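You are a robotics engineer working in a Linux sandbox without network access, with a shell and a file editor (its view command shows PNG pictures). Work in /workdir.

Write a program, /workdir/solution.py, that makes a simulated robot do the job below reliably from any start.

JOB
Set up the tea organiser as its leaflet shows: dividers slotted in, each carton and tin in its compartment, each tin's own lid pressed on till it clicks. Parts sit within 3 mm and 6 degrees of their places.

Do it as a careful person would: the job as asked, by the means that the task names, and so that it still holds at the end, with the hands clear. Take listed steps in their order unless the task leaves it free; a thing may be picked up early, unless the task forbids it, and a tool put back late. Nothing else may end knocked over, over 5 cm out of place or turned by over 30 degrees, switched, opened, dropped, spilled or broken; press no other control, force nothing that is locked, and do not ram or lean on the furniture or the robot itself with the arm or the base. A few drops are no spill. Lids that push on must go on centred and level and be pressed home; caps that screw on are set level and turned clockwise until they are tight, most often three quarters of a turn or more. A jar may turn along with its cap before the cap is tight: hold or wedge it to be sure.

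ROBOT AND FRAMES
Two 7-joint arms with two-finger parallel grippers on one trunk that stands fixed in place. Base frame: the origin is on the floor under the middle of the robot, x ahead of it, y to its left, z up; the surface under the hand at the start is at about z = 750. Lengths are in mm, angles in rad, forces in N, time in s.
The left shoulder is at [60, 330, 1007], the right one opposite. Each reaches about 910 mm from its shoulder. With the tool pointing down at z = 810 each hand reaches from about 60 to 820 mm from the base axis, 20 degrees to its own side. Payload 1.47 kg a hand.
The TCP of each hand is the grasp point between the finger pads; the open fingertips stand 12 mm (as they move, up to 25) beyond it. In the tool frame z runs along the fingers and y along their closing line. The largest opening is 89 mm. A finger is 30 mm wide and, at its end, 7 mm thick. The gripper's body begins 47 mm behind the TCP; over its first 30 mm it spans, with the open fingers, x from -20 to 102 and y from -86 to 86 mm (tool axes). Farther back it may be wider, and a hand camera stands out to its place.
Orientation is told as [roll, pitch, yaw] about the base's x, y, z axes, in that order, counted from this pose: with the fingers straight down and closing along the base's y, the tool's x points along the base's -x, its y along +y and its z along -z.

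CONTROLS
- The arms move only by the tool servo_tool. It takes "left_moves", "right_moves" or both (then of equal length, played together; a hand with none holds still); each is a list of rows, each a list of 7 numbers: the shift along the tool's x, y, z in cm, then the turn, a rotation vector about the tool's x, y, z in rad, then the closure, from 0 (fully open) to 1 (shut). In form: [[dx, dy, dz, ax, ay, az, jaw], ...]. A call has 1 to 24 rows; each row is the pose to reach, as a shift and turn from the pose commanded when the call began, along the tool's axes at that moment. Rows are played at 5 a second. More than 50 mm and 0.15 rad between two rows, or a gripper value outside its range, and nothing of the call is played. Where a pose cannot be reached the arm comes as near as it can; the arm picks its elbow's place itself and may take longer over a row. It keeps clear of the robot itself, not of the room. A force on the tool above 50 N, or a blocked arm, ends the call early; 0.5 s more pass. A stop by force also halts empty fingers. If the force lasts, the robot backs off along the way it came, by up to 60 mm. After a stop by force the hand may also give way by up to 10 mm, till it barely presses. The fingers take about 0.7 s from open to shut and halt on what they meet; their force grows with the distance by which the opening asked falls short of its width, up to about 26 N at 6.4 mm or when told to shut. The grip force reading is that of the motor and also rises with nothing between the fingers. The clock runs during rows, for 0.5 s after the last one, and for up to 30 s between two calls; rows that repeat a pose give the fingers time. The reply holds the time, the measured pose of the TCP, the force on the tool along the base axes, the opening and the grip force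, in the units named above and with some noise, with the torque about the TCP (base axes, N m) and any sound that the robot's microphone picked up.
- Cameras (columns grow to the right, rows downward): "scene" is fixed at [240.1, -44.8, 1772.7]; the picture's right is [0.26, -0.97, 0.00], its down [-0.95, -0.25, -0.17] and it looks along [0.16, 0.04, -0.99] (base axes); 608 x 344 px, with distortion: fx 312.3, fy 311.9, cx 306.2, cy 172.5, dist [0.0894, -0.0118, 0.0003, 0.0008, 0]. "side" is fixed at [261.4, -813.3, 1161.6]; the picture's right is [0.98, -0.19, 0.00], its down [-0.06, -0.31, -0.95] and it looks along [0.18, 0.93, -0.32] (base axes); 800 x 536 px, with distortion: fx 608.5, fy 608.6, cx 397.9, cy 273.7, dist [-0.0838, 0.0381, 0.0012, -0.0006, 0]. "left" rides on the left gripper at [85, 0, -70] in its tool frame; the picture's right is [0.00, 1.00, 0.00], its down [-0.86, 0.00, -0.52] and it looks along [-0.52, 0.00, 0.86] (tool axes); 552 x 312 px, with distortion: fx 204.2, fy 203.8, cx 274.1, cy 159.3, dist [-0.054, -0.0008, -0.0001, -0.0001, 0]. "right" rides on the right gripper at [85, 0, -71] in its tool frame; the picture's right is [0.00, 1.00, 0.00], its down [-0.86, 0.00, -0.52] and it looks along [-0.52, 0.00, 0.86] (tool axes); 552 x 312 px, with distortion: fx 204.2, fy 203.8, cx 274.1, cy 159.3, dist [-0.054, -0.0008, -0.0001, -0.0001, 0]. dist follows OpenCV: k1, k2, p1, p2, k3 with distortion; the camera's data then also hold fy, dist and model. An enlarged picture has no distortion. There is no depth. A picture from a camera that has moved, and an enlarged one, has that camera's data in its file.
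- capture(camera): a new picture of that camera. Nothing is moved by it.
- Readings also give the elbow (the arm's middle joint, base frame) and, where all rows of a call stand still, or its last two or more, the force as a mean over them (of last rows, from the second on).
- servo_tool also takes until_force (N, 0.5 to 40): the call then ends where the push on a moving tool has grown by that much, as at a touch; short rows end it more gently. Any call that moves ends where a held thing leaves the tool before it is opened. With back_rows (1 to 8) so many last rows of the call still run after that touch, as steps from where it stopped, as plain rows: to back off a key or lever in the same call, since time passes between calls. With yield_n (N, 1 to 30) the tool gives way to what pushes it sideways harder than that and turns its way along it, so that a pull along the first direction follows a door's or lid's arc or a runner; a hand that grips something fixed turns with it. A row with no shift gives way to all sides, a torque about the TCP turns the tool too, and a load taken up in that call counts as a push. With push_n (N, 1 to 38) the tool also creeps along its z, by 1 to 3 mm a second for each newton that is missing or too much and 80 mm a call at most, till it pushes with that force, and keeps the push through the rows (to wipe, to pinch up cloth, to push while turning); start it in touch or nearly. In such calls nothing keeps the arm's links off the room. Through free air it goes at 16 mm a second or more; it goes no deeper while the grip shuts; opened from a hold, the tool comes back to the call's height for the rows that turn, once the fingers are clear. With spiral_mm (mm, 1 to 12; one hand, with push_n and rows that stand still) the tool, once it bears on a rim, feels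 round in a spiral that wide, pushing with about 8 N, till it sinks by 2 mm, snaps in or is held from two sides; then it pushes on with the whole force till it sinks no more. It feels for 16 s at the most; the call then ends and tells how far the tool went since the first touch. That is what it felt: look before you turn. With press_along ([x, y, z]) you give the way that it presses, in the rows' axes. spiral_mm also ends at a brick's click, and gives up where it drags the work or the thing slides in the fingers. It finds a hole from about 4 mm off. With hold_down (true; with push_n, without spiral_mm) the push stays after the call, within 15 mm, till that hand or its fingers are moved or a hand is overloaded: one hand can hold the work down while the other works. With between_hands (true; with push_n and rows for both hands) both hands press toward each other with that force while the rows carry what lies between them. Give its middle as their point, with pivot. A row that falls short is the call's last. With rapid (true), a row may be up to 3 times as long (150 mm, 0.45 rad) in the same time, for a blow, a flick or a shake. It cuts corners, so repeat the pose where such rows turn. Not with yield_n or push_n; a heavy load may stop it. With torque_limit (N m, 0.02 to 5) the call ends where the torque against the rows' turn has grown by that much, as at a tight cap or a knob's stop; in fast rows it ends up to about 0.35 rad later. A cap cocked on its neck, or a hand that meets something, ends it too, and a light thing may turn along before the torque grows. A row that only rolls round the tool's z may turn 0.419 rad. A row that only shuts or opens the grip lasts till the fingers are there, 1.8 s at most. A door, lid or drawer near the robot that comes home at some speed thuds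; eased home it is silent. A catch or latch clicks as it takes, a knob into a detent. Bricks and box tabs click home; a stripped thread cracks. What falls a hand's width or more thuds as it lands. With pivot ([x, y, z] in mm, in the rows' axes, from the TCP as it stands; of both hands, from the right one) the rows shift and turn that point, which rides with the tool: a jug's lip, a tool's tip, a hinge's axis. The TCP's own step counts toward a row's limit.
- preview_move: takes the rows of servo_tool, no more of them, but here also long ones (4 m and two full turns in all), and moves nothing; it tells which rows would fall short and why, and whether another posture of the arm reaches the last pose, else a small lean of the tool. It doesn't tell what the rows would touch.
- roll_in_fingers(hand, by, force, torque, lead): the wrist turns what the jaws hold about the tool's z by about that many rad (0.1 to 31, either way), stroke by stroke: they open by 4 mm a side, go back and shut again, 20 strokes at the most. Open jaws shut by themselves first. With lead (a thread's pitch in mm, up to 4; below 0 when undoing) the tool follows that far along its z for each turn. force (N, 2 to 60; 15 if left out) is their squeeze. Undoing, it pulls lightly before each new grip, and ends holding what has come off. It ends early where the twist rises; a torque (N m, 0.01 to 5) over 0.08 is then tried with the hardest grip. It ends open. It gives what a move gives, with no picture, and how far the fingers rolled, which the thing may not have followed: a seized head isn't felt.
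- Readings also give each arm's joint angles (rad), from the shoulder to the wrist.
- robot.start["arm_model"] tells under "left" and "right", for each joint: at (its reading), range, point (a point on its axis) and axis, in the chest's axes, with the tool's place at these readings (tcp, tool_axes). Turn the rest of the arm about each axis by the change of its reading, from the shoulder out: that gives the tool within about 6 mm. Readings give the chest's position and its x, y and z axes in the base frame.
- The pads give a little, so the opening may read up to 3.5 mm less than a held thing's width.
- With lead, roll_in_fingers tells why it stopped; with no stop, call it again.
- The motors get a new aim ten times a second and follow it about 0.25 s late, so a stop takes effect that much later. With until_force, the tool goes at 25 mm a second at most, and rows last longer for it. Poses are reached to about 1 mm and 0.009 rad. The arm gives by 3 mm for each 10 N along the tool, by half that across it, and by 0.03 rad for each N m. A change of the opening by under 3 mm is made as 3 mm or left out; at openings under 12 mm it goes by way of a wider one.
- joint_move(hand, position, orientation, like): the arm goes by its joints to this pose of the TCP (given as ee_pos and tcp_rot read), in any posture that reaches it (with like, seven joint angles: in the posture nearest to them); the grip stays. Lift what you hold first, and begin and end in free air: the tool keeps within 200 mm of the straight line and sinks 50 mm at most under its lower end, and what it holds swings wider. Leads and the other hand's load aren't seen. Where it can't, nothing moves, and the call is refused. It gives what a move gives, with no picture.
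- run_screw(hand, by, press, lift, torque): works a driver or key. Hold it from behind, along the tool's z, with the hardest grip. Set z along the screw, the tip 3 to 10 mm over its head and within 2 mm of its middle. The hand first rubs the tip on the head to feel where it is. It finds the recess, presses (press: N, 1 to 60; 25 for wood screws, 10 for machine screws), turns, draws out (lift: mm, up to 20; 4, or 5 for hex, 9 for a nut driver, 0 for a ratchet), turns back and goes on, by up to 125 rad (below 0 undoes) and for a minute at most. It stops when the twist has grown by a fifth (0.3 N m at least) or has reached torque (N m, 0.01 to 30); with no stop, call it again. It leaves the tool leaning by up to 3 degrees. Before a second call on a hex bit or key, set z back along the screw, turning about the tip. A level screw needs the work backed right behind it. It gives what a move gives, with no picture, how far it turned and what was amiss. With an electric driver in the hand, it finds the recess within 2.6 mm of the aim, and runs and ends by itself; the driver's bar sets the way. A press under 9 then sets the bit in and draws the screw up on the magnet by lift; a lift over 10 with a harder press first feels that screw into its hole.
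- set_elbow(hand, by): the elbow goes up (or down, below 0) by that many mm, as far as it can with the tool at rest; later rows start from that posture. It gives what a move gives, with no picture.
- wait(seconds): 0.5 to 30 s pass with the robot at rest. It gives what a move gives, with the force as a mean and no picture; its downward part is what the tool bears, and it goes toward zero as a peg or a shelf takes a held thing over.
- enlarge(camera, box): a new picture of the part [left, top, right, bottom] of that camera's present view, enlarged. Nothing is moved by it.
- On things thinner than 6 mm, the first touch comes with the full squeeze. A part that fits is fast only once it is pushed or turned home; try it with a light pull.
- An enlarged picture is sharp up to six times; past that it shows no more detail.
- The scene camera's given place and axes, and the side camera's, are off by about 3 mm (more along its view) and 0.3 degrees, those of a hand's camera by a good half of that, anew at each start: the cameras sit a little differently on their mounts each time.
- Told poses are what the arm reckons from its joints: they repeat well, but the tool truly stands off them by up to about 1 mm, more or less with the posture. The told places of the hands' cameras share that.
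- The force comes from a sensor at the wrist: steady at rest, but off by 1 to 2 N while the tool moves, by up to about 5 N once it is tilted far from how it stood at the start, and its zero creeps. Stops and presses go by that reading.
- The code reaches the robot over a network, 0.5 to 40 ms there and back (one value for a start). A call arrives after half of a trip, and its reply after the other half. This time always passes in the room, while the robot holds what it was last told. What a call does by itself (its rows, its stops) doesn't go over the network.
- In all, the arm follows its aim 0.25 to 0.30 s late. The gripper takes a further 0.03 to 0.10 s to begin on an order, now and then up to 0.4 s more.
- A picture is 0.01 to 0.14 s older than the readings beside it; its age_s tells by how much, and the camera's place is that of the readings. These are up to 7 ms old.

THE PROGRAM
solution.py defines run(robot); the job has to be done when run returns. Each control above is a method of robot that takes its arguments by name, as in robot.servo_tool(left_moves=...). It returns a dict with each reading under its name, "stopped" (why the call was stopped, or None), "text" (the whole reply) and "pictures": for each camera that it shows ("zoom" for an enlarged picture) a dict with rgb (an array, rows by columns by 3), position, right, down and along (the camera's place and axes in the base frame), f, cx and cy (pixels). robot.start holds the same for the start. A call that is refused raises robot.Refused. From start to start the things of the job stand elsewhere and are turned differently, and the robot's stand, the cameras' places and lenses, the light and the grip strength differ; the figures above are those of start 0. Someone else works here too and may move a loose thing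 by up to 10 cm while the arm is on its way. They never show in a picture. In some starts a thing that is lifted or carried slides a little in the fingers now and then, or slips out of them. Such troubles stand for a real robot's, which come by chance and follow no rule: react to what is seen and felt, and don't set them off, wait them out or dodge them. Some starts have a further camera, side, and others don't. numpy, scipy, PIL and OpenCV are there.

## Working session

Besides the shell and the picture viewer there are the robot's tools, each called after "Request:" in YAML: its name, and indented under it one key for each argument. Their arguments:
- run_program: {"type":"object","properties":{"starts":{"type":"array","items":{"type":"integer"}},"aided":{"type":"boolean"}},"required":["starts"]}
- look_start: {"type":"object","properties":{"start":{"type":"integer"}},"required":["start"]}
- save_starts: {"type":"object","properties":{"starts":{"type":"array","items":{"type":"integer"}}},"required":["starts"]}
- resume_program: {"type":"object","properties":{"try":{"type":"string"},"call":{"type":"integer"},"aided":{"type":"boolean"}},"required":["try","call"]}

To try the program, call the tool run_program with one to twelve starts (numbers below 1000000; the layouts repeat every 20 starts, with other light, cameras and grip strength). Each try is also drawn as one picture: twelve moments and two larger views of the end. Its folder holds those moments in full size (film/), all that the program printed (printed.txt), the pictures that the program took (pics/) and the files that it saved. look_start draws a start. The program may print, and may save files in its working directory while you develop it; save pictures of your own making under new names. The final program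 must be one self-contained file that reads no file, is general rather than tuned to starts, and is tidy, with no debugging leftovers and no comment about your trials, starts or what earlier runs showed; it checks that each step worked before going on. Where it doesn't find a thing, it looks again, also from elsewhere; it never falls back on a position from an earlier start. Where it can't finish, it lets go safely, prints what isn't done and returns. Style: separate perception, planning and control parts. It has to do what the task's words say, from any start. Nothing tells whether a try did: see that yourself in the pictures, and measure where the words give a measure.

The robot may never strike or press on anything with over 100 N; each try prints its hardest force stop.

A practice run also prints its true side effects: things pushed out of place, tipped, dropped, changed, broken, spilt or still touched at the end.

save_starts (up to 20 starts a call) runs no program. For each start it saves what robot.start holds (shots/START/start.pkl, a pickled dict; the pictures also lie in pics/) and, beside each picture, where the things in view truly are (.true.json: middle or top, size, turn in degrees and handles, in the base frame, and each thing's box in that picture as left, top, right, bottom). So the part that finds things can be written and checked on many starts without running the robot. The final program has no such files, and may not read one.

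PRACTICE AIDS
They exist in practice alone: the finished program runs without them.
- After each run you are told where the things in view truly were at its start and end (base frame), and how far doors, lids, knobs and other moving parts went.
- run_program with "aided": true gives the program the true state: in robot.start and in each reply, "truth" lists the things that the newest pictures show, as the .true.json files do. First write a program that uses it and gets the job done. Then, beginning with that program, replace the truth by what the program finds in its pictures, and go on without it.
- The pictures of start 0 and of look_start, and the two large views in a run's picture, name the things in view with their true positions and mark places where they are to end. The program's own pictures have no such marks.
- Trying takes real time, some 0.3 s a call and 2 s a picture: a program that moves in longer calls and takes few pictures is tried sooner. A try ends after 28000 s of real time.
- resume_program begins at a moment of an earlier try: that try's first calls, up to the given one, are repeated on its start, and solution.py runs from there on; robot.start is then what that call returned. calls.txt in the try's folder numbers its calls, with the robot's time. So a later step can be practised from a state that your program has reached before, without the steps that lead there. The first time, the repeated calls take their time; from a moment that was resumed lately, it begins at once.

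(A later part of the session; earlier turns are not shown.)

Request:
run_program:
  starts: [63,64,65,66,67,68]
  aided: true

```text
start 63: the program ran to its end; ended at 717 s after 471 calls; force stops 0; side effects: none; picture: runs/041_start63/film.png
truly, at the start (base frame, mm): tea organiser middle [451.0, 6.0, 771.0], turned -89.0 degrees; long divider middle [333.0, -1.0, 772.0], turned -86.0 degrees; short divider middle [263.0, -5.0, 772.0], turned -86.0 degrees; short divider middle [298.0, -3.0, 772.0], turned -86.0 degrees; red tea tin middle [360.0, -234.0, 783.0], turned -143.0 degrees; green tea tin middle [262.0, -174.0, 783.0], turned -96.0 degrees; blue tea tin middle [456.0, -212.0, 783.0], turned 134.0 degrees; sugar carton middle [459.0, 225.0, 794.0], turned -97.0 degrees; stirrer carton middle [587.0, 186.0, 806.0], turned -79.0 degrees; sweetener carton middle [311.0, 191.0, 784.0], turned 6.0 degrees; red tin lid middle [546.0, -263.0, 755.0], turned 92.0 degrees; green tin lid middle [607.0, -115.0, 755.0], turned -42.0 degrees; blue tin lid middle [599.0, 101.0, 755.0], turned 156.0 degrees; large paper cup middle [293.0, 340.0, 796.0], turned -43.0 degrees; medium paper cup middle [453.0, 315.0, 789.0], turned -70.0 degrees; medium paper cup middle [413.0, 410.0, 789.0], turned -43.0 degrees
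truly, at the end (base frame, mm): tea organiser middle [451.0, 6.0, 771.0], turned -89.0 degrees; long divider middle [451.0, 6.0, 774.0], turned -90.0 degrees; short divider middle [451.0, -26.0, 774.0], turned -179.0 degrees; short divider middle [451.0, 38.0, 774.0], turned 1.0 degrees; red tea tin middle [419.0, 70.0, 789.0], turned -89.0 degrees; green tea tin middle [419.0, 5.0, 789.0], turned -88.0 degrees; blue tea tin middle [419.0, -60.0, 789.0], turned -88.0 degrees; sugar carton middle [484.0, 72.0, 800.0], turned -91.0 degrees; stirrer carton middle [484.0, 6.0, 812.0], turned -89.0 degrees; sweetener carton middle [484.0, -59.0, 790.0], turned 1.0 degrees; red tin lid middle [419.0, 70.0, 819.0], turned 129.0 degrees; green tin lid middle [419.0, 5.0, 819.0], turned -20.0 degrees; blue tin lid middle [419.0, -60.0, 819.0], turned 135.0 degrees; medium paper cup middle [413.0, 410.0, 789.0], turned -43.0 degrees; small paper cup middle [288.0, 460.0, 780.0], turned -43.0 degrees; large paper cup middle [293.0, 340.0, 796.0], turned -43.0 degrees
GRADE n 12 worst 1.7 mm 2 deg
221 t0 sugar carton it is not where it was seen
calls 470 setbacks 1 real 396

start 64: the program ran to its end; ended at 716 s after 471 calls; force stops 0; side effects: none; picture: runs/041_start64/film.png
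truly, at the start (base frame, mm): tea organiser middle [503.0, -50.0, 771.0], turned -90.0 degrees; long divider middle [367.0, -78.0, 772.0], turned -97.0 degrees; short divider middle [298.0, -69.0, 772.0], turned -97.0 degrees; short divider middle [332.0, -74.0, 772.0], turned -97.0 degrees; red tea tin middle [443.0, -235.0, 783.0], turned -85.0 degrees; green tea tin middle [367.0, -257.0, 783.0], turned 167.0 degrees; blue tea tin middle [558.0, -206.0, 783.0], turned -10.0 degrees; sugar carton middle [334.0, 86.0, 794.0], turned -142.0 degrees; stirrer carton middle [529.0, 141.0, 806.0], turned 87.0 degrees; sweetener carton middle [325.0, 179.0, 784.0], turned -127.0 degrees; red tin lid middle [609.0, 122.0, 755.0], turned 167.0 degrees; green tin lid middle [597.0, -296.0, 755.0], turned -38.0 degrees; blue tin lid middle [431.0, 149.0, 755.0], turned -167.0 degrees; large paper cup middle [343.0, 290.0, 796.0], turned -43.0 degrees; medium paper cup middle [503.0, 265.0, 789.0], turned -70.0 degrees; medium paper cup middle [463.0, 360.0, 789.0], turned -43.0 degrees
truly, at the end (base frame, mm): tea organiser middle [503.0, -50.0, 771.0], turned -90.0 degrees; long divider middle [503.0, -50.0, 774.0], turned -90.0 degrees; short divider middle [504.0, -82.0, 774.0], turned -180.0 degrees; short divider middle [503.0, -17.0, 774.0], turned -180.0 degrees; red tea tin middle [471.0, 15.0, 789.0], turned -89.0 degrees; green tea tin middle [472.0, -50.0, 789.0], turned -90.0 degrees; blue tea tin middle [470.0, -116.0, 789.0], turned -90.0 degrees; sugar carton middle [536.0, 14.0, 800.0], turned -90.0 degrees; stirrer carton middle [536.0, -50.0, 812.0], turned 90.0 degrees; sweetener carton middle [535.0, -116.0, 790.0], turned -180.0 degrees; red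 tin lid middle [471.0, 15.0, 819.0], turned 153.0 degrees; green tin lid middle [472.0, -50.0, 819.0], turned -9.0 degrees; blue tin lid middle [470.0, -116.0, 819.0], turned 170.0 degrees; small paper cup middle [338.0, 410.0, 780.0], turned -43.0 degrees; large paper cup middle [343.0, 545.0, 783.0], turned 47.0 degrees; large paper cup middle [343.0, 290.0, 796.0], turned -43.0 degrees
GRADE n 12 worst 1.5 mm 1 deg
305 t0 red tin it is not where it was seen
calls 470 setbacks 1 real 397

start 65: the program ran to its end; ended at 748 s after 490 calls; force stops 0; side effects: none; picture: runs/041_start65/film.png
truly, at the start (base frame, mm): tea organiser middle [438.0, 8.0, 771.0], turned -83.0 degrees; long divider middle [320.0, -71.0, 772.0], turned -90.0 degrees; short divider middle [250.0, -72.0, 772.0], turned -90.0 degrees; short divider middle [285.0, -71.0, 772.0], turned -90.0 degrees; red tea tin middle [393.0, -162.0, 783.0], turned -34.0 degrees; green tea tin middle [261.0, -205.0, 783.0], turned -130.0 degrees; blue tea tin middle [494.0, -212.0, 783.0], turned -25.0 degrees; sugar carton middle [512.0, 201.0, 794.0], turned -80.0 degrees; stirrer carton middle [587.0, 105.0, 806.0], turned 39.0 degrees; sweetener carton middle [329.0, 211.0, 784.0], turned 38.0 degrees; red tin lid middle [611.0, -88.0, 755.0], turned -65.0 degrees; green tin lid middle [604.0, -210.0, 755.0], turned -14.0 degrees; blue tin lid middle [587.0, 6.0, 755.0], turned 2.0 degrees; medium paper cup middle [453.0, 315.0, 789.0], turned -70.0 degrees; small paper cup middle [560.0, 290.0, 780.0], turned 98.0 degrees; large paper cup middle [293.0, 340.0, 796.0], turned -43.0 degrees
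truly, at the end (base frame, mm): tea organiser middle [438.0, 9.0, 771.0], turned -83.0 degrees; long divider middle [438.0, 9.0, 774.0], turned -83.0 degrees; short divider middle [442.0, -23.0, 774.0], turned -173.0 degrees; short divider middle [435.0, 41.0, 774.0], turned -173.0 degrees; red tea tin middle [398.0, 70.0, 789.0], turned -84.0 degrees; green tea tin middle [405.0, 5.0, 789.0], turned -85.0 degrees; blue tea tin middle [414.0, -59.0, 789.0], turned -84.0 degrees; sugar carton middle [462.0, 78.0, 800.0], turned -83.0 degrees; stirrer carton middle [471.0, 11.0, 812.0], turned 7.0 degrees; sweetener carton middle [478.0, -53.0, 790.0], turned 7.0 degrees; red tin lid middle [398.0, 70.0, 819.0], turned -36.0 degrees; green tin lid middle [405.0, 5.0, 819.0], turned 15.0 degrees; blue tin lid middle [414.0, -59.0, 819.0], turned -13.0 degrees; medium paper cup middle [413.0, 410.0, 789.0], turned -43.0 degrees; small paper cup middle [288.0, 460.0, 780.0], turned -43.0 degrees; large paper cup middle [293.0, 340.0, 796.0], turned -43.0 degrees
GRADE n 12 worst 2.1 mm 2 deg
303 t0 red tin it is not where it was seen
calls 489 setbacks 1 real 400

start 66: the program ran to its end; ended at 697 s after 458 calls; force stops 0; side effects: none; picture: runs/041_start66/film.png
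truly, at the start (base frame, mm): tea organiser middle [518.0, -39.0, 771.0], turned -90.0 degrees; long divider middle [368.0, -3.0, 772.0], turned -76.0 degrees; short divider middle [301.0, -20.0, 772.0], turned -76.0 degrees; short divider middle [335.0, -12.0, 772.0], turned -76.0 degrees; red tea tin middle [406.0, -203.0, 783.0], turned -61.0 degrees; green tea tin middle [302.0, -221.0, 783.0], turned -90.0 degrees; blue tea tin middle [524.0, -234.0, 783.0], turned -178.0 degrees; sugar carton middle [451.0, 147.0, 794.0], turned -56.0 degrees; stirrer carton middle [650.0, -81.0, 806.0], turned 123.0 degrees; sweetener carton middle [362.0, 151.0, 784.0], turned 171.0 degrees; red tin lid middle [654.0, 41.0, 755.0], turned 97.0 degrees; green tin lid middle [607.0, -230.0, 755.0], turned 83.0 degrees; blue tin lid middle [559.0, 122.0, 755.0], turned -155.0 degrees; large paper cup middle [343.0, 290.0, 796.0], turned -43.0 degrees; medium paper cup middle [503.0, 265.0, 789.0], turned -70.0 degrees; medium paper cup middle [463.0, 360.0, 789.0], turned -43.0 degrees
truly, at the end (base frame, mm): tea organiser middle [519.0, -39.0, 771.0], turned -90.0 degrees; long divider middle [519.0, -38.0, 774.0], turned -90.0 degrees; short divider middle [518.0, -71.0, 774.0], turned 180.0 degrees; short divider middle [519.0, -6.0, 774.0], turned 0.0 degrees; red tea tin middle [488.0, 27.0, 789.0], turned -91.0 degrees; green tea tin middle [486.0, -39.0, 789.0], turned -92.0 degrees; blue tea tin middle [486.0, -104.0, 789.0], turned -89.0 degrees; sugar carton middle [553.0, 26.0, 800.0], turned -91.0 degrees; stirrer carton middle [551.0, -39.0, 812.0], turned 90.0 degrees; sweetener carton middle [551.0, -104.0, 790.0], turned 179.0 degrees; red tin lid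 middle [488.0, 27.0, 819.0], turned 89.0 degrees; green tin lid middle [486.0, -39.0, 819.0], turned 105.0 degrees; blue tin lid middle [486.0, -104.0, 819.0], turned -170.0 degrees; small paper cup middle [338.0, 410.0, 780.0], turned -43.0 degrees; large paper cup middle [343.0, 545.0, 783.0], turned 47.0 degrees; large paper cup middle [343.0, 290.0, 796.0], turned -43.0 degrees
GRADE n 12 worst 1.8 mm 2 deg
217 t0 sugar carton it is not where it was seen
calls 457 setbacks 1 real 373

start 67: the program ran to its end; ended at 687 s after 463 calls; force stops 0; side effects: none; picture: runs/041_start67/film.png
truly, at the start (base frame, mm): tea organiser middle [536.0, -36.0, 771.0], turned -98.0 degrees; long divider middle [414.0, 21.0, 772.0], turned -93.0 degrees; short divider middle [344.0, 25.0, 772.0], turned -93.0 degrees; short divider middle [379.0, 23.0, 772.0], turned -93.0 degrees; red tea tin middle [459.0, -199.0, 783.0], turned -9.0 degrees; green tea tin middle [373.0, -177.0, 783.0], turned -72.0 degrees; blue tea tin middle [697.0, -250.0, 783.0], turned 23.0 degrees; sugar carton middle [695.0, 130.0, 794.0], turned 142.0 degrees; stirrer carton middle [613.0, 123.0, 806.0], turned -92.0 degrees; sweetener carton middle [377.0, 231.0, 784.0], turned 61.0 degrees; red tin lid middle [511.0, 139.0, 755.0], turned -141.0 degrees; green tin lid middle [706.0, -83.0, 755.0], turned -82.0 degrees; blue tin lid middle [679.0, -5.0, 755.0], turned -89.0 degrees; large paper cup middle [393.0, 340.0, 796.0], turned -43.0 degrees; medium paper cup middle [553.0, 315.0, 789.0], turned -70.0 degrees; divider stand middle [379.0, 23.0, 757.0], turned -93.0 degrees
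truly, at the end (base frame, mm): tea organiser middle [536.0, -36.0, 771.0], turned -98.0 degrees; long divider middle [536.0, -36.0, 774.0], turned -98.0 degrees; short divider middle [532.0, -68.0, 774.0], turned -8.0 degrees; short divider middle [541.0, -4.0, 774.0], turned -8.0 degrees; red tea tin middle [513.0, 33.0, 789.0], turned -100.0 degrees; green tea tin middle [504.0, -30.0, 789.0], turned -96.0 degrees; blue tea tin middle [494.0, -95.0, 789.0], turned -98.0 degrees; sugar carton middle [578.0, 23.0, 800.0], turned 171.0 degrees; stirrer carton middle [568.0, -42.0, 812.0], turned -99.0 degrees; sweetener carton middle [559.0, -106.0, 790.0], turned 82.0 degrees; red tin lid middle [513.0, 33.0, 819.0], turned -157.0 degrees; green tin lid middle [504.0, -30.0, 819.0], turned -159.0 degrees; blue tin lid middle [494.0, -95.0, 819.0], turned 135.0 degrees; small paper cup middle [388.0, 460.0, 780.0], turned -43.0 degrees; large paper cup middle [393.0, 340.0, 796.0], turned -43.0 degrees; large paper cup middle [393.0, 595.0, 783.0], turned 47.0 degrees
GRADE n 12 worst 1.5 mm 2 deg

calls 462 setbacks 0 real 391

start 68: the program ran to its end; ended at 843 s after 517 calls; force stops 0; side effects: none; picture: runs/041_start68/film.png
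truly, at the start (base frame, mm): tea organiser middle [448.0, 51.0, 771.0], turned -89.0 degrees; long divider middle [329.0, 63.0, 772.0], turned -87.0 degrees; short divider middle [259.0, 60.0, 772.0], turned -87.0 degrees; short divider middle [294.0, 61.0, 772.0], turned -87.0 degrees; red tea tin middle [666.0, -169.0, 783.0], turned -76.0 degrees; green tea tin middle [325.0, -89.0, 783.0], turned -174.0 degrees; blue tea tin middle [455.0, -115.0, 783.0], turned -17.0 degrees; sugar carton middle [439.0, 215.0, 794.0], turned -91.0 degrees; stirrer carton middle [330.0, 232.0, 806.0], turned -144.0 degrees; sweetener carton middle [241.0, 268.0, 784.0], turned -3.0 degrees; red tin lid middle [576.0, 214.0, 755.0], turned -13.0 degrees; green tin lid middle [573.0, -123.0, 755.0], turned 61.0 degrees; blue tin lid middle [594.0, 10.0, 755.0], turned 171.0 degrees; medium paper cup middle [453.0, 365.0, 789.0], turned -70.0 degrees; small paper cup middle [560.0, 340.0, 780.0], turned 98.0 degrees; large paper cup middle [533.0, 440.0, 796.0], turned 98.0 degrees
truly, at the end (base frame, mm): tea organiser middle [448.0, 51.0, 771.0], turned -89.0 degrees; long divider middle [449.0, 51.0, 774.0], turned -89.0 degrees; short divider middle [449.0, 19.0, 774.0], turned 1.0 degrees; short divider middle [448.0, 84.0, 774.0], turned 1.0 degrees; red tea tin middle [416.0, 116.0, 789.0], turned -88.0 degrees; green tea tin middle [417.0, 51.0, 789.0], turned -89.0 degrees; blue tea tin middle [417.0, -14.0, 789.0], turned -90.0 degrees; sugar carton middle [480.0, 116.0, 800.0], turned -89.0 degrees; stirrer carton middle [481.0, 51.0, 812.0], turned -180.0 degrees; sweetener carton middle [482.0, -13.0, 790.0], turned 0.0 degrees; red tin lid middle [416.0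, 116.0, 819.0], turned -28.0 degrees; green tin lid middle [417.0, 51.0, 819.0], turned 84.0 degrees; blue tin lid middle [417.0, -14.0, 819.0], turned 156.0 degrees; large paper cup middle [293.0, 390.0, 796.0], turned -43.0 degrees; medium paper cup middle [413.0, 460.0, 789.0], turned -43.0 degrees; small paper cup middle [288.0, 510.0, 780.0], turned -43.0 degrees
truly, parts that move: pizza box right front ear turns from 90 (shut) to 0 (open) degrees: -0 at the start, -0 to -0 on the way, -0 at the end
GRADE n 12 worst 1.7 mm 1 deg
115 t187 left short divider it slipped out of the fingers
291 t448 green tin it slipped out of the fingers
calls 516 setbacks 2 real 427
```

```bash
cd /workdir && ls src tools runs | tail -80 && wc -l src/*.py && diff -rq src /tmp/src_v10; cat tools/x_debug.py; cat tools/build.py
```

```text
033_start40
033_start41
033_start42
033_start43
034_start12
034_start39
034_start42
034_start43
035_start3
035_start8
036_start44
036_start45
037_start46
037_start48
037_start49
038_start50
038_start51
038_start52
038_start53
038_start54
038_start55
039_start56
039_start57
039_start58
039_start59
039_start60
039_start61
040_start58
040_start61
040_start62
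041_start63
041_start64
041_start65
041_start66
041_start67
041_start68

src:
a_geometry.py
b_models.py
c_perception.py
d_planning.py
e_control.py
f_job.py

tools:
build.py
data.py
divs.py
ed.py
explib.py
joints.py
logs.py
mont.py
rs.sh
t_any.py
t_cases.py
t_find.py
t_find2.py
t_find3.py
t_held.py
t_held_collect.py
t_plan.py
t_plan2.py
t_plan3.py
t_search.py
t_survey.py
t_survey2.py
t_tones.py
tr.sh
x_adjust.py
x_adjust2.py
x_collect.py
x_debug.py
x_drop.py
x_hem.py
x_liddrop.py
x_motion.py
x_press.py
x_probe.py
   166 src/a_geometry.py
   256 src/b_models.py
   826 src/c_perception.py
   297 src/d_planning.py
   248 src/e_control.py
   494 src/f_job.py
  2287 total
import pickle, traceback, sys, time as _time
np.set_printoptions(precision=2,suppress=True,linewidth=200)
LOG=[];TRACE=[];CTX={'n':0}
def tr(*a): TRACE.append('%d t%.0f '%(CTX['n'],CTX.get('clock',0))+' '.join(str(x) for x in a))
def ps(p): return None if p is None else '(%.1f %.1f %.1f|%.1f t%.1f)'%(*p.p,np.degrees(p.yaw),np.degrees(np.arccos(np.clip(p.R[2,2],-1,1))))
def fmt(x):
    if isinstance(x,Pose): return ps(x)
    if isinstance(x,Part): return x.name+str(ps(x.pose))
    if isinstance(x,Fit): return 'fit%s s%.2f n%d'%(ps(x.pose),x.support,x.count)
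    if isinstance(x,Plan): return 'plan %s w%.0f gap %.1f grip%s dir%s'%('RL'[x.arm.side>0],x.width,x.gap,ps(x.grip),x.grip.R[:,2])
    if isinstance(x,Hand): return x.name
    if isinstance(x,(float,np.floating)): return '%.2f'%x
    if isinstance(x,tuple): return ' '.join(fmt(y) for y in x)
    if isinstance(x,(bool,np.bool_,str,int,type(None),np.ndarray)): return str(x)
    return ''
def spy(owner,name):
    f=owner[name] if isinstance(owner,dict) else getattr(owner,name)
    def g(*a,**k):
        try: r=f(*a,**k)
        except Setback as e: tr(name,*[fmt(x) for x in a if isinstance(x,(Part,Hand))],'SETBACK',e);raise
        tr(name,*[fmt(x) for x in a if isinstance(x,(Part,Hand))],'->',fmt(r));return r
    if isinstance(owner,dict): owner[name]=g
    else: setattr(owner,name,staticmethod(g) if isinstance(vars(owner)[name],staticmethod) else g)
class Proxy:
    def __init__(s,r): s.r=r;s.start=r.start;s.Refused=r.Refused
    def __getattr__(s,n):
        def g(**k):
            fake=n=='servo_tool' and CTX.get('drop') and CTX['drop'](k)
            try: r=getattr(s.r,n)(**k)
            except s.Refused as e: tr('SETBACK refused',n,k.get('position'),str(e)[:200]);raise
            if fake: r['stopped']='(harness) the held thing left the tool'
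            CTX['n']+=1;CTX['clock']=r.get('clock',0);CTX['truth']=r.get('truth',CTX.get('truth'))
            if n=='wait': tr('   wait',*[r[h+k] for h in('left','right') for k in('_contact_force','_moment')])
            if n in('servo_tool','joint_move'):
                h=k.get('hand') or ('left' if 'left_moves' in k else 'right');t=r['text'];i=t.lower().find('heard')
                tr('  ',n[0],h[0],len(k.get(h+'_moves',[])),{a:b for a,b in k.items() if a[-5:]!='moves' and n[0]=='s'} or '',r[h+'_ee_pos'],r[h+'_tcp_rot'],'w',r[h+'_grip_width'],'F',r[h+'_contact_force'],r[h+'_moment'],'q',np.round(r[h+'_joint angles'],1)[[0,1,2,6]],'OUT' if 'out of reach' in t else '',(r['stopped'] or '')[:110],t[i:i+90].split('\n')[0] if i>=0 else '')
                CTX.setdefault('texts',{})[CTX['n']]=t
            return r
        return g
_View=View.__init__
def _vi(s,*a,**k):
    _View(s,*a,**k);s.call=CTX['n'];s.hand=None;s.tag='';LOG.append(s)
    if len(LOG)>12: LOG[-12]._cache={}
    if len(LOG)>45: LOG[-45].rgb=LOG[-45].rgb.astype(np.uint8);LOG[-45]._cache={}
View.__init__=_vi
_look=Hand.look
def _lk(s,*a,**k):
    v=_look(s,*a,**k);v.hand=s.name;v.tool=s.pose;v.tag=sys._getframe(1).f_code.co_name;v.truth=CTX.get('truth');v.load=s.load and (s.load.p,s.load.R);return v
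Hand.look=_lk
def dump():
    out=[]
    for v in LOG:
        d=dict(v.__dict__);d.update(rgb=v.rgb.astype(np.uint8),told=(v.told.p,v.told.R),camera=(v.camera.p,v.camera.R),_cache={},blockers=[(b.normals,b.offsets) for b in v.blockers])
        if 'tool' in d:d['tool']=(v.tool.p,v.tool.R)
        out.append(d)
    pickle.dump((out,CTX.get('truth0')),open('log.pkl','wb'));pickle.dump(CTX.get('texts'),open('texts.pkl','wb'));pickle.dump(CTX.get('cases'),open('cases.pkl','wb'))
    open('trace.txt','w').write('\n'.join(TRACE)+'\n')
for n in ('sight','find','find_front'): spy(Scene,n)
spy(Hand,'lift_free')
for n in [k for k in vars(Job) if k[0]!='_' and k not in('hand_for','hand_of','other','hand_near','loaded_hand','overview','seat_pose','sighted_seat_pose','next_move','measure_load','finish','work')]: spy(Job,n)
for n in ('locate_held','calibrate','read_label','plan_move','plan_rescue','plan_set_down','plan_handover'): spy(globals(),n)
_steer=Hand.steer
def _st(hand,misfit,*a):
    def m():
        e=misfit();tr('   misfit',e*[1,1,1,1e3,1e3,1e3]);return e
    return _steer(hand,m,*a)
Hand.steer=_st
_nm=Job.next_move
def nm(s,part):
    try: return _nm(s,part)
    except Setback as e: tr('MOVE FAILED',part.name,e);raise
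Job.next_move=nm
_rf=Scene.refind
def rf(s,part,views,area,**k):
    pk=lambda p:p and (p.p,p.R)
    case=dict(calls=[v.call for v in views],part=part.name,area=area,poses={q.name:pk(q.pose) for q in s.parts},holders={q.name:q.holder and q.holder.name for q in s.parts},table=(s.table.normals,s.table.offsets),clutter=s.clutter,truth=CTX.get('truth'))
    t0=_time.process_time();r=_rf(s,part,views,area,**k);c=part.pose@part.shape.middle;t=truth_of(part,c)
    tr('REFIND',fmt(part),r,'in',part.holder and part.holder.name,'%.0fs'%(_time.process_time()-t0),*(['err',(c-t['centre']).round(1),'true',t['centre'],t.get('yaw'),t.get('tilt')] if t else []))
    case['found']=pk(part.pose) if r else None;CTX.setdefault('cases',[]).append(case);return r
Scene.refind=rf
def truth_of(part,near):
    words=part.name.split();ts=[t for t in CTX.get('truth') or [] if (part.kind=='divider' and ' '.join(words[-2:]) in t['name']) or (part.kind!='divider' and words[0] in t['name'] and t['name'].endswith(words[-1]))]
    return min(ts,key=lambda t:np.linalg.norm(t['centre']-near)) if ts else None
_ml=Job.measure_load
def ml(hand):
    part=hand.part;before=hand.load;r=_ml(hand);c=hand.pose@hand.load@part.shape.middle;t=truth_of(part,c)
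    tr('   LOAD',part.name,'change',(before.twist_to(hand.load)*[1,1,1,57,57,57]).round(1),*(['err',(c-t['centre']).round(1),'tilt',t['tilt'],round(np.degrees((hand.pose@hand.load).tilt),1)] if t else []));return r
Job.measure_load=staticmethod(ml)
def grade(T):
    o=[t for t in T if t['name']=='tea organiser'][0];O=Pose.level(*o['centre'][:2],0,np.radians(o['yaw'])).inverse();out=[];worst=[0,0]
    want={'long divider':(0,0,774,0,180),'short divider':(32.5,0,774,90,180),'sugar carton':(-65,32.5,800,0,90),'stirrer carton':(0,32.5,812,0,90),'sweetener carton':(65,32.5,790,0,90)}
    for c,x in(('red',-65),('green',0),('blue',65)): want[c+' tea tin']=(x,-32.5,789,0,360);want[c+' tin lid']=(x,-32.5,819,0,1e-6)
    for t in T:
        if t['name'] in want:
            *p,yaw,per=want[t['name']];q=O@t['centre']
            if t['name'][:5]=='short': q[0]=abs(q[0])
            d=np.linalg.norm(q-p);a=max(abs(wrap(t['yaw']-o['yaw']-yaw,per)),t['tilt']);worst=np.maximum(worst,(d,a));out.append(t['name'])
            if d>2.2 or a>3.5 or abs(q-p)[2]>1.1: print('OFF',t['name'],(q-p).round(1),a)
    print('GRADE n',len(out),'worst %.1f mm %.0f deg'%tuple(worst))
_ck=Job.check
def ck(s,hand,part):
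    _ck(s,hand,part);T=CTX.get('truth') or [];o=[t for t in T if t['name']=='tea organiser'];t=truth_of(part,part.pose.p)
    if o and t:
        O=Pose.level(*o[0]['centre'][:2],0,np.radians(o[0]['yaw'])).inverse();m=(s.scene.organiser.pose.inverse()@part.pose).p[:2]
        pl=(s.scene.organiser.pose.inverse()@part.home.pose@part.place).p[:2]
        tr('CHECK',part.name,part.kind,'seen',(m-pl).round(1),'true',((O@t['centre'])[:2]-pl).round(1),'doubt',part.doubted)
Job.check=ck
_run=run
def run(robot):
    CTX['truth0']=robot.start.get('truth');t=_time.time()
    try:
        _run(Proxy(robot))
        if CTX['truth0']: grade(robot.capture(camera='scene')['truth'])
    except Exception: print(traceback.format_exc()[-400:])
    finally: dump();print(*[x[:130].replace('MOVE FAILED ','') for x in TRACE if 'FAILED' in x][:5],sep='\n');print('calls',CTX['n'],'setbacks',sum('FAILED' in x for x in TRACE),'real %.0f'%(_time.time()-t))
import sys,re,glob
# build.py [extra files...]: concatenates src/[a-f]_*.py (+ extras) into solution.py
out=[]
for f in sorted(glob.glob('/workdir/src/[a-f]_*.py'))+sys.argv[1:]:
    s=re.sub(r'^from [a-f]_\w+ import \*\n','',open(f).read(),flags=re.M)
    out.append(s.strip('\n'))
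open('/workdir/solution.py','w').write('\n\n\n'.join(out)+'\n')
```

```bash
cd /workdir && python3 tools/build.py && grep -n "truth\|pickle\|open(" solution.py; awk 'length>110' solution.py | wc -l; python3 -m pyflakes solution.py 2>&1 | head; python3 -c "import solution"; wc solution.py; cat src/f_job.py
```

```text
1
python3.13: No module named pyflakes
  2292  13247 111642 solution.py
from e_control import *
# ======================================================================================
# The job
# ======================================================================================

MOVES_PER_PART = 24
HOVER = {'divider': RIM - FLOOR + 3.0, 'lid': TRANSIT - TABLE - FLOOR - LID_SEAT}


def hover(part):
    """How high over its seat a part is lined up."""
    return UP * HOVER.get(part.kind, RIM - FLOOR + 10.0)


def around(part, margin):
    return part.pose @ part.shape.corners(margin)


class Job:
    def __init__(self, robot):
        self.robot, self.scene = robot, Scene()
        self.hands = [Hand(robot, 'right'), Hand(robot, 'left')]
        self.arms = [hand.arm for hand in self.hands]
        self.plan = None          # by which the part in hand was taken
        self.failed = []          # the tool poses of grips that did not work
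        self.moves, self.searches = Counter(), Counter()      # how many each part has taken

    def hand_of(self, arm):
        return self.hands[self.arms.index(arm)]

    def other(self, hand):
        return self.hands[1 - self.hands.index(hand)]

    def loaded_hand(self):
        return next((hand for hand in self.hands if hand.part), None)

    def hand_for(self, arm):
        """The hand of that arm, once the other one is out of its way."""
        hand = self.hand_of(arm)
        self.other(hand).park()
        return hand

    def hand_near(self, point):
        """The hand that holds a part, else the one that is best placed to look at the point."""
        def effort(hand):
            return np.linalg.norm(point - hand.arm.shoulder) + 150 * hand.parked - 1000 * bool(hand.part)

        return self.hand_for(min(self.hands, key=effort).arm)

    # ---- The first look at the table ----------------------------------------------------

    def overview(self):
        """Views of the whole table, by camera: from the scene's, and from two places for each hand."""
        for hand in self.hands:
            hand.park()
        whole = View(self.robot.start['pictures']['scene'])
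        box = frame_around(whole, whole.project(grid((210, 760), (-360, 330), [TABLE + 30]).reshape(-1, 3)))
        views = {None: [View(self.robot.enlarge(camera='scene', box=box)['pictures']['zoom'])]}
        for hand in self.hands:
            side, views[hand] = hand.arm.side, []
            self.hand_for(hand.arm)
            for x, y, yaw in ((470, 270, -np.pi / 2), (275, 110, 0.0)):
                hand.travel(tool_pose(x, y * side, 1060, yaw * side))
                views[hand].append(hand.look())
        for hand, taken in views.items():
            for view in taken:
                view.table_tone = view.measure_table_tone()
            if hand:
                hand.table_tone = taken[-1].table_tone
        return views

    def calibrate(self, hand):
        """Looks at the organiser from its four sides, which corrects the camera's mounting."""
        organiser = self.scene.organiser
        self.hand_for(hand.arm)
        yaws = organiser.pose.yaw + np.arange(4) * np.pi / 2
        poses = [hand.arm.nearest_pose(tool_pose(*organiser.pose.p[:2], TABLE + 175, yaw) @ (40, 0, 0), yaw)
                 for yaw in yaws]
        views = []
        for pose in sorted(poses, key=hand.arm.spin, reverse=hand.arm.spin(hand.aim) > 0):
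            hand.travel(pose)
            hand.move(pose)
            views.append(hand.look(around(organiser, 4)))
        correction, fit = calibrate(organiser.shape, organiser.pose, views, ())
        if fit.support < 0.8:
            raise Setback('the organiser is not where it was seen')
        hand.correction, organiser.pose = correction, fit.pose.levelled(TABLE)
        return views

    def hunt(self, part, views):
        """Searches the views for a part, and adds views from all over the table till it shows."""
        lookouts = [(arm, np.array([x, y * arm.side, TABLE]))
                    for x, y in ((640, 150), (380, 260)) for arm in self.arms]
        while not self.scene.find(part, views):
            if not lookouts:
                raise Setback(f'the {part.name} was not found')
            arm, point = lookouts.pop(0)
            views += self.look_around(self.hand_for(arm), point)

    def confirm(self, part, views):
        """Searches on till a look from close by bears out where the part was found."""
        for _ in range(3):
            close_views = self.look_around(self.hand_near(part.pose.p), part.pose.p)
            if self.scene.sight(part, close_views):
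                return
            views += close_views
            self.hunt(part, views)
        raise Setback(f'the {part.name} was not found')

    def survey(self):
        """Finds all parts and whatever else stands on the table."""
        scene = self.scene
        for part in scene.parts:
            part.pose = None
        taken = self.overview()
        views = sum(taken.values(), [])
        scene.find_table(views)
        self.hunt(scene.organiser, views)
        close_views = []
        for hand in self.hands[::-1]:
            close_views += self.calibrate(hand)
            for view in taken[hand]:
                view.camera = view.told.nudged(hand.correction)
        align(taken[None][0], scene.organiser)
        standing = scene.of_kind('stand', 'lid', 'tin', 'carton')
        for part in sorted(standing, key=lambda part: part.colour == 'white'):
            self.hunt(part, views)
            if part.colour == 'white':            # so is much else, such as cups and leaflets
                self.confirm(part, views)
        scene.find_dividers(views)
        if not scene.find_front(views + close_views):
            raise Setback('the name plate was not found')
        scene.map_clutter(views)

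    # ---- Keeping track of the parts -----------------------------------------------------

    @staticmethod
    def look_around(hand, point, half_width=150, turned=0.0):
        """Views of the table around the point, from three sides."""
        frame = point * (1, 1, 0) + grid(*[(-half_width, half_width)] * 2, [TABLE + 30]).reshape(-1, 3)
        if not hand.part:
            hand.rise(HIGH)
            hand.set_opening(FULL_OPENING)
        views = []
        for spin in np.array([2.1, 0.0, -2.1]) * np.sign(hand.arm.spin(hand.aim) or 1):
            hand.travel(hand.arm.lookout(point, spin + turned))
            views.append(hand.look(frame))
        return views

    def look_for(self, part):
        """Finds a part that has been moved or has fallen near its last place, each time from other sides.
        If it is not there, views of the whole table tell where to look next."""
        scene, point = self.scene, part.pose @ part.shape.middle
        turned = (0.0, 0.6, -0.6)[self.searches[part] % 3]
        self.searches[part] += 1
        views, area = self.look_around(self.hand_near(point), point, 150, turned), point[:2] + [[-130], [130]]
        if not scene.refind(part, views, area):
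            scene.refind(part, views + sum(self.overview().values(), []), WORK_AREA, least_support=0.0)
            raise Setback('it was not found')
        part.doubted = False
        scene.recheck(scene.known(part, scene.organiser), views, area)

    def watch(self, hand, part):
        """Takes a close look at a part, which has to be about where it is expected."""
        expected, view = around(part, 0), hand.look(around(part, 10))
        if not self.scene.sight(part, [view]) or np.linalg.norm(around(part, 0) - expected, axis=1).max() > 6:
            part.doubted = True
            raise Setback('it is not where it was seen')
        return view

    def check(self, hand, part):
        """Sees how a part sits in the organiser.  With both seen from one spot, the arm's error drops out."""
        organiser = self.scene.organiser
        self.scene.sight(organiser, [hand.look(around(organiser, 5))])
        part.doubted = not self.scene.sight(part, [hand.look(around(part, 8))])

    def read_tin(self, hand, tin):
        """Looks at the tin's wall from one side after another till an end of its label shows."""
        views = []
        while not tin.label_read:
            views.append(self.watch(hand, tin))
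            yaw, certain = read_label(tin.pose, views, self.scene.solids(tin))
            tin.pose, tin.label_read = Pose.level(*tin.pose.p, yaw), certain or len(views) > 4
            if not tin.label_read:
                rays = [(view.camera.p - tin.pose.p)[:2] for view in views]
                sides = [hand.arm.nearest_pose(tin.pose.p, yaw + np.pi / 2 + end)
                         for end in (-LABEL_SPAN, LABEL_SPAN)]
                hand.travel(min(sides, key=lambda pose: max(pose.R[:2, 0] @ ray for ray in rays)))

    def inspect(self, parts):
        """Looks at the organiser from all round, and at those of the parts that others do not hide."""
        organiser = self.scene.organiser
        views = self.look_around(self.hand_near(organiser.pose.p), organiser.pose.p, 110)
        if not self.scene.sight(organiser, views):
            self.look_for(organiser)
        filled = any(part.kind == 'carton' for part in parts)
        for part in parts:
            if part.pose and not (part.kind == 'divider' and filled):
                part.doubted = not self.scene.sight(part, views)

    # ---- Taking an upright part to its place --------------------------------------------

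    def reach_for(self, part, plan, start):
        """Brings the plan's hand high over the start of its way to the part."""
        hand = self.hand_for(plan.arm)
        hand.travel(start)
        if not hand.near(start.at_height(hand.pose.p[2]), 10.0):
            self.failed.append(part.pose @ plan.grip)
            raise Setback(f'the {hand.name} hand does not get there')
        return hand

    def take(self, hand, part, plan):
        if part.kind == 'divider':
            hand.tare()
        try:
            hand.grasp(part, part.pose, plan)
        except Setback:
            part.doubted = True
            self.failed.append(part.pose @ plan.grip)
            raise
        self.plan, part.pose, part.holder = plan, None, None
        for each in self.hands:
            each.clicked = False
        if part.kind == 'divider' and not hand.lift_free():
            self.let_go(hand)
            raise Setback('it is stuck')

    def heard_click(self):
        """Whether something has clicked since a part was last taken."""
        return any(hand.clicked for hand in self.hands)

    def let_go(self, hand):
        """Opens the hand and lifts it clear.  Where its part has come to rest has yet to be seen."""
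        part = hand.part
        part.pose, part.doubted = hand.release(self.plan.width), True
        hand.rise(hand.safe_height(hand.aim))

    @staticmethod
    def measure_load(hand):
        """Finds the held part in the fingers."""
        shape, held = hand.part.shape, hand.pose @ hand.load
        if shape.kind == 'divider':
            ends = grid((-100, -15), (-8, 8), (5, 9)), grid((60, 100), (-12, 12), (5, 9))
            frames = [hand.pose @ end.reshape(-1, 3) for end in ends]
        else:
            frames = [held @ shape.corners(8)]
        if shape.kind == 'carton':
            shape = squeezed(shape, hand.load.R[1], hand.width)
        fit = locate_held(shape, held, hand.pose, [hand.look(frame, at_load=True) for frame in frames])
        if fit.support > 0.5:
            hand.load = hand.pose.inverse() @ fit.pose

    def seat_pose(self, hand):
        """The pose of the tool with its part in the seat."""
        return hand.part.home.pose @ self.plan.seat @ hand.load.inverse()

    def sighted_seat_pose(self, hand):
        """The same, after a new look at the part's home."""
        home = hand.part.home
        if not self.scene.sight(home, [hand.look(around(home, 5))]):
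            self.look_for(home)
            raise Setback(f'the {home.name} is not where it was seen')
        return self.seat_pose(hand)

    def bring_over(self, hand):
        """Carries the held part to just over its home, and sees how it lies in the fingers by then."""
        above = hover(hand.part)
        hand.carry(self.seat_pose(hand).shifted(above), self.scene)
        self.measure_load(hand)
        goal = self.sighted_seat_pose(hand).shifted(above)
        if hand.pose.p[2] > goal.p[2] + 8:
            hand.steer(lambda: hand.pose.twist_to(goal.at_height(hand.pose.p[2])), 1.0)
            if hand.lower(goal.p[2]):
                raise Setback('it met something on the way down')
            self.measure_load(hand)

    def put(self, hand, nearly_there=False):
        """Lines the held part up by eye and lowers it into its seat.  Returns how high it stays.
        A lid stops just short, or it might click before it is home."""
        part = hand.part
        if nearly_there:
            hand.steer(lambda: hand.pose.twist_to(self.seat_pose(hand).shifted(10 * UP)), 0.5, 26.0)
        else:
            self.bring_over(hand)
            hand.steer(lambda: hand.pose.twist_to(self.sighted_seat_pose(hand).shifted(hover(part))),
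                       {'divider': 0.25, 'lid': 0.45}.get(part.kind, 0.7), part.shape.size[0] / 2)
        seated = self.seat_pose(hand).p[2]
        if part.kind == 'divider':
            hand.sink(seated)
        elif not hand.lower(seated + 10, 10 if part.kind == 'lid' else None):
            hand.lower(seated + (1.5 if part.kind == 'lid' else -8), 6, 3.0)
        height = hand.pose.p[2] - seated
        if (height > 8 and hand.lift_free()) if part.kind == 'divider' else height > 4:
            raise Setback('it does not go in')
        return height

    @staticmethod
    def point_at(hand, part, room):
        """Brings the shut fingers down to the middle of the part's top, from at least so high over it.
        Returns the tool's height at which they touch the part if it is in its seat."""
        top = part.pose.p[2] + part.shape.size[2] + fingertip(0)
        hand.rise(top + room)
        hand.set_opening(0)
        hand.move(tool_pose(*part.pose.p[:2], hand.aim.p[2], hand.aim.yaw))
        hand.lower(top + 1.5, 10, 3.0)
        return top

    def press_lid(self, hand, lid):
        """Presses on the lid, harder each time, till it has clicked."""
        self.point_at(hand, lid, 12)
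        for force in (26, 33, 40):
            hand.push(force)
            if self.heard_click():
                self.scene.close(lid)
                return

    def press_divider(self, hand, divider, height):
        """Presses down a divider that was let go so high over its seat, and feels whether it is home."""
        top = self.point_at(hand, divider, height + 12)
        hand.push(15)
        if hand.pose.p[2] > top + 2:
            divider.holder = None
            raise Setback('it sticks in its grooves')

    def move_to_seat(self, hand, part, plan):
        """Picks the part up and leaves it in its seat.  If it is nearly there, it is not lifted out."""
        inside = part.holder is self.scene.organiser
        hand.set_opening(plan.opening)
        hand.lower((part.pose @ plan.grip).p[2] + GRIP_DEPTH[part.kind] + 10)
        self.watch(hand, part)
        self.take(hand, part, plan)
        try:
            height = self.put(hand, inside and hand.near(self.seat_pose(hand), 20))
        except Setback:
            if not hand.holding or (part.kind == 'lid' and not part.home.done):
                raise
            height = self.put(hand)
        hand.release(plan.width)
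        part.pose, part.holder, part.doubted = part.home.pose @ plan.seat, part.home, True
        if part.kind == 'divider' and height > 2:
            self.press_divider(hand, part, height)

    def bring_home(self, part, plan):
        hand = self.reach_for(part, plan, part.pose @ plan.grip)
        if part.label_unknown:
            return self.read_tin(hand, part)
        if part.holder is self.scene.organiser:
            self.check(hand, part)
        else:
            self.watch(hand, part)
        if part.done or part.doubted:
            return
        if not (part.kind == 'lid' and part.holder is part.home and self.heard_click()):
            self.move_to_seat(hand, part, plan)
        if part.kind == 'lid':
            self.press_lid(hand, part)
        hand.rise(HIGH)
        hand.set_opening(FULL_OPENING)
        self.check(hand, part if part.pose else part.home)

    # ---- Standing up a part that has fallen ---------------------------------------------

    def rescue(self, part):
        """Takes a part however it lies."""
        plan = plan_rescue(self.scene, part, self.arms, self.failed)
        part.doubted = True
        if plan is None:
            raise Setback('the fingers cannot get at it')
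        start = (part.pose @ plan.grip).backed(45)
        hand = self.reach_for(part, plan, start)
        hand.set_opening(plan.opening)
        if hand.lower(start.p[2]):
            self.failed.append(part.pose @ plan.grip)
            raise Setback('the hand met something on the way down')
        self.take(hand, part, plan)

    def hand_over(self, giver, taker):
        """Passes the held part to the other hand, which grips it from the part's top."""
        plan, offers = plan_handover(giver.part.shape, self.plan, taker.arm)
        giver.rise(giver.safe_height(giver.aim))
        taker.set_opening(plan.opening)
        for offer in offers:
            waiting = {giver: (offer @ self.plan.grip).backed(90), taker: (offer @ plan.grip).backed(90)}
            if all(hand.swing_to(pose) for hand, pose in waiting.items()):
                break
        else:
            raise Setback('the hands cannot meet')
        try:
            giver.move(offer @ self.plan.grip)
            taker.move((offer @ plan.grip).backed(40))
            taker.grasp(giver.part, giver.pose @ giver.load, plan)
            giver.release(self.plan.width, APPROACH_GAP)
            self.plan = plan
        finally:
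            empty = taker if giver.part else giver
            empty.move(waiting[empty])

    def set_down(self, hand):
        """Puts the held part on a free spot of the table, upright if the grip allows."""
        goal = plan_set_down(self.scene, hand.part, self.plan, hand.pose)
        if goal is None:
            raise Setback('there is no room to set it down')
        hand.carry(goal, self.scene)
        if not hand.lower(goal.p[2] + 12):
            hand.lower(goal.p[2] - 6, 8, 5.0)
        self.let_go(hand)

    def put_aside(self, hand):
        """Sets the held part down, by way of the other hand if only that can stand it up.
        A carton would not bear the squeeze of two hands: it is laid down for a better grip."""
        if hand.part.kind != 'carton' and not stands_up(self.plan.grip, self.plan.width):
            with suppress(Setback):
                self.hand_over(hand, self.other(hand))
            hand = self.hand_for(self.plan.arm)
            hand.travel(hand.arm.pose_at(MEETING, hand.arm.spin(hand.aim)))
        self.set_down(hand)

    # ---- The order of work --------------------------------------------------------------

    def make_room(self, part):
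        """Takes the tallest carton out again, if the part next to it is too far off to stay as it is."""
        part.hemmed_in = True
        if not part.done:
            tallest = max(self.scene.of_kind('carton'), key=lambda carton: carton.shape.size[2])
            self.rescue(tallest if tallest.holder is part.holder else part)

    def next_move(self, part):
        """Does what the part needs next."""
        hand = self.loaded_hand()
        if hand and not hand.holding:
            self.let_go(hand)
        elif hand:
            self.put_aside(hand)
        elif part.doubted:
            self.look_for(part)
        elif part.upright and (plan := plan_move(self.scene, part, self.arms, self.failed)):
            self.bring_home(part, plan)
        elif part.holder is self.scene.organiser:
            self.make_room(part)
        else:
            self.rescue(part)

    def finish(self, parts):
        """Works on the parts in their order till all are done.  Before all else it clears up doubts,
        and closes a tin that has its lid lying on it."""
        def urgency(part):
            return part.doubted, part.kind == 'lid' and part.holder is part.home

        trouble = 'it does not stay in its place'
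        while not all(part.done for part in parts):
            part = max((part for part in parts if not part.done), key=urgency)
            self.moves[part] += 1
            if self.moves[part] > MOVES_PER_PART:
                raise Setback(f'{part.name}: {trouble}')
            try:
                self.next_move(part)
            except Setback as setback:
                trouble = setback

    def work(self):
        try:
            self.survey()
        except Setback:
            self.survey()
        parts = []
        for step in self.scene.steps:
            parts += step
            while not all(part.done for part in parts):
                self.finish(parts)
                self.inspect(parts)

    def stand_back(self):
        """Puts down whatever is still held, and takes the hands out of the way."""
        for hand in sorted(self.hands, key=lambda hand: hand.part is None):
            with suppress(Setback):
                if hand.holding:
                    self.set_down(hand)
            with suppress(Setback):
                if hand.holding:
                    hand.lower(TABLE)
            with suppress(Setback):
                if hand.part:
                    self.let_go(hand)
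                hand.park()


def run(robot):
    job = Job(robot)
    try:
        job.work()
    except Setback as setback:
        left = [part.name for step in job.scene.steps for part in step if not part.done]
        print(f'Stopped ({setback}). Not done: {", ".join(left) or "the last check"}.')
    job.stand_back()
```

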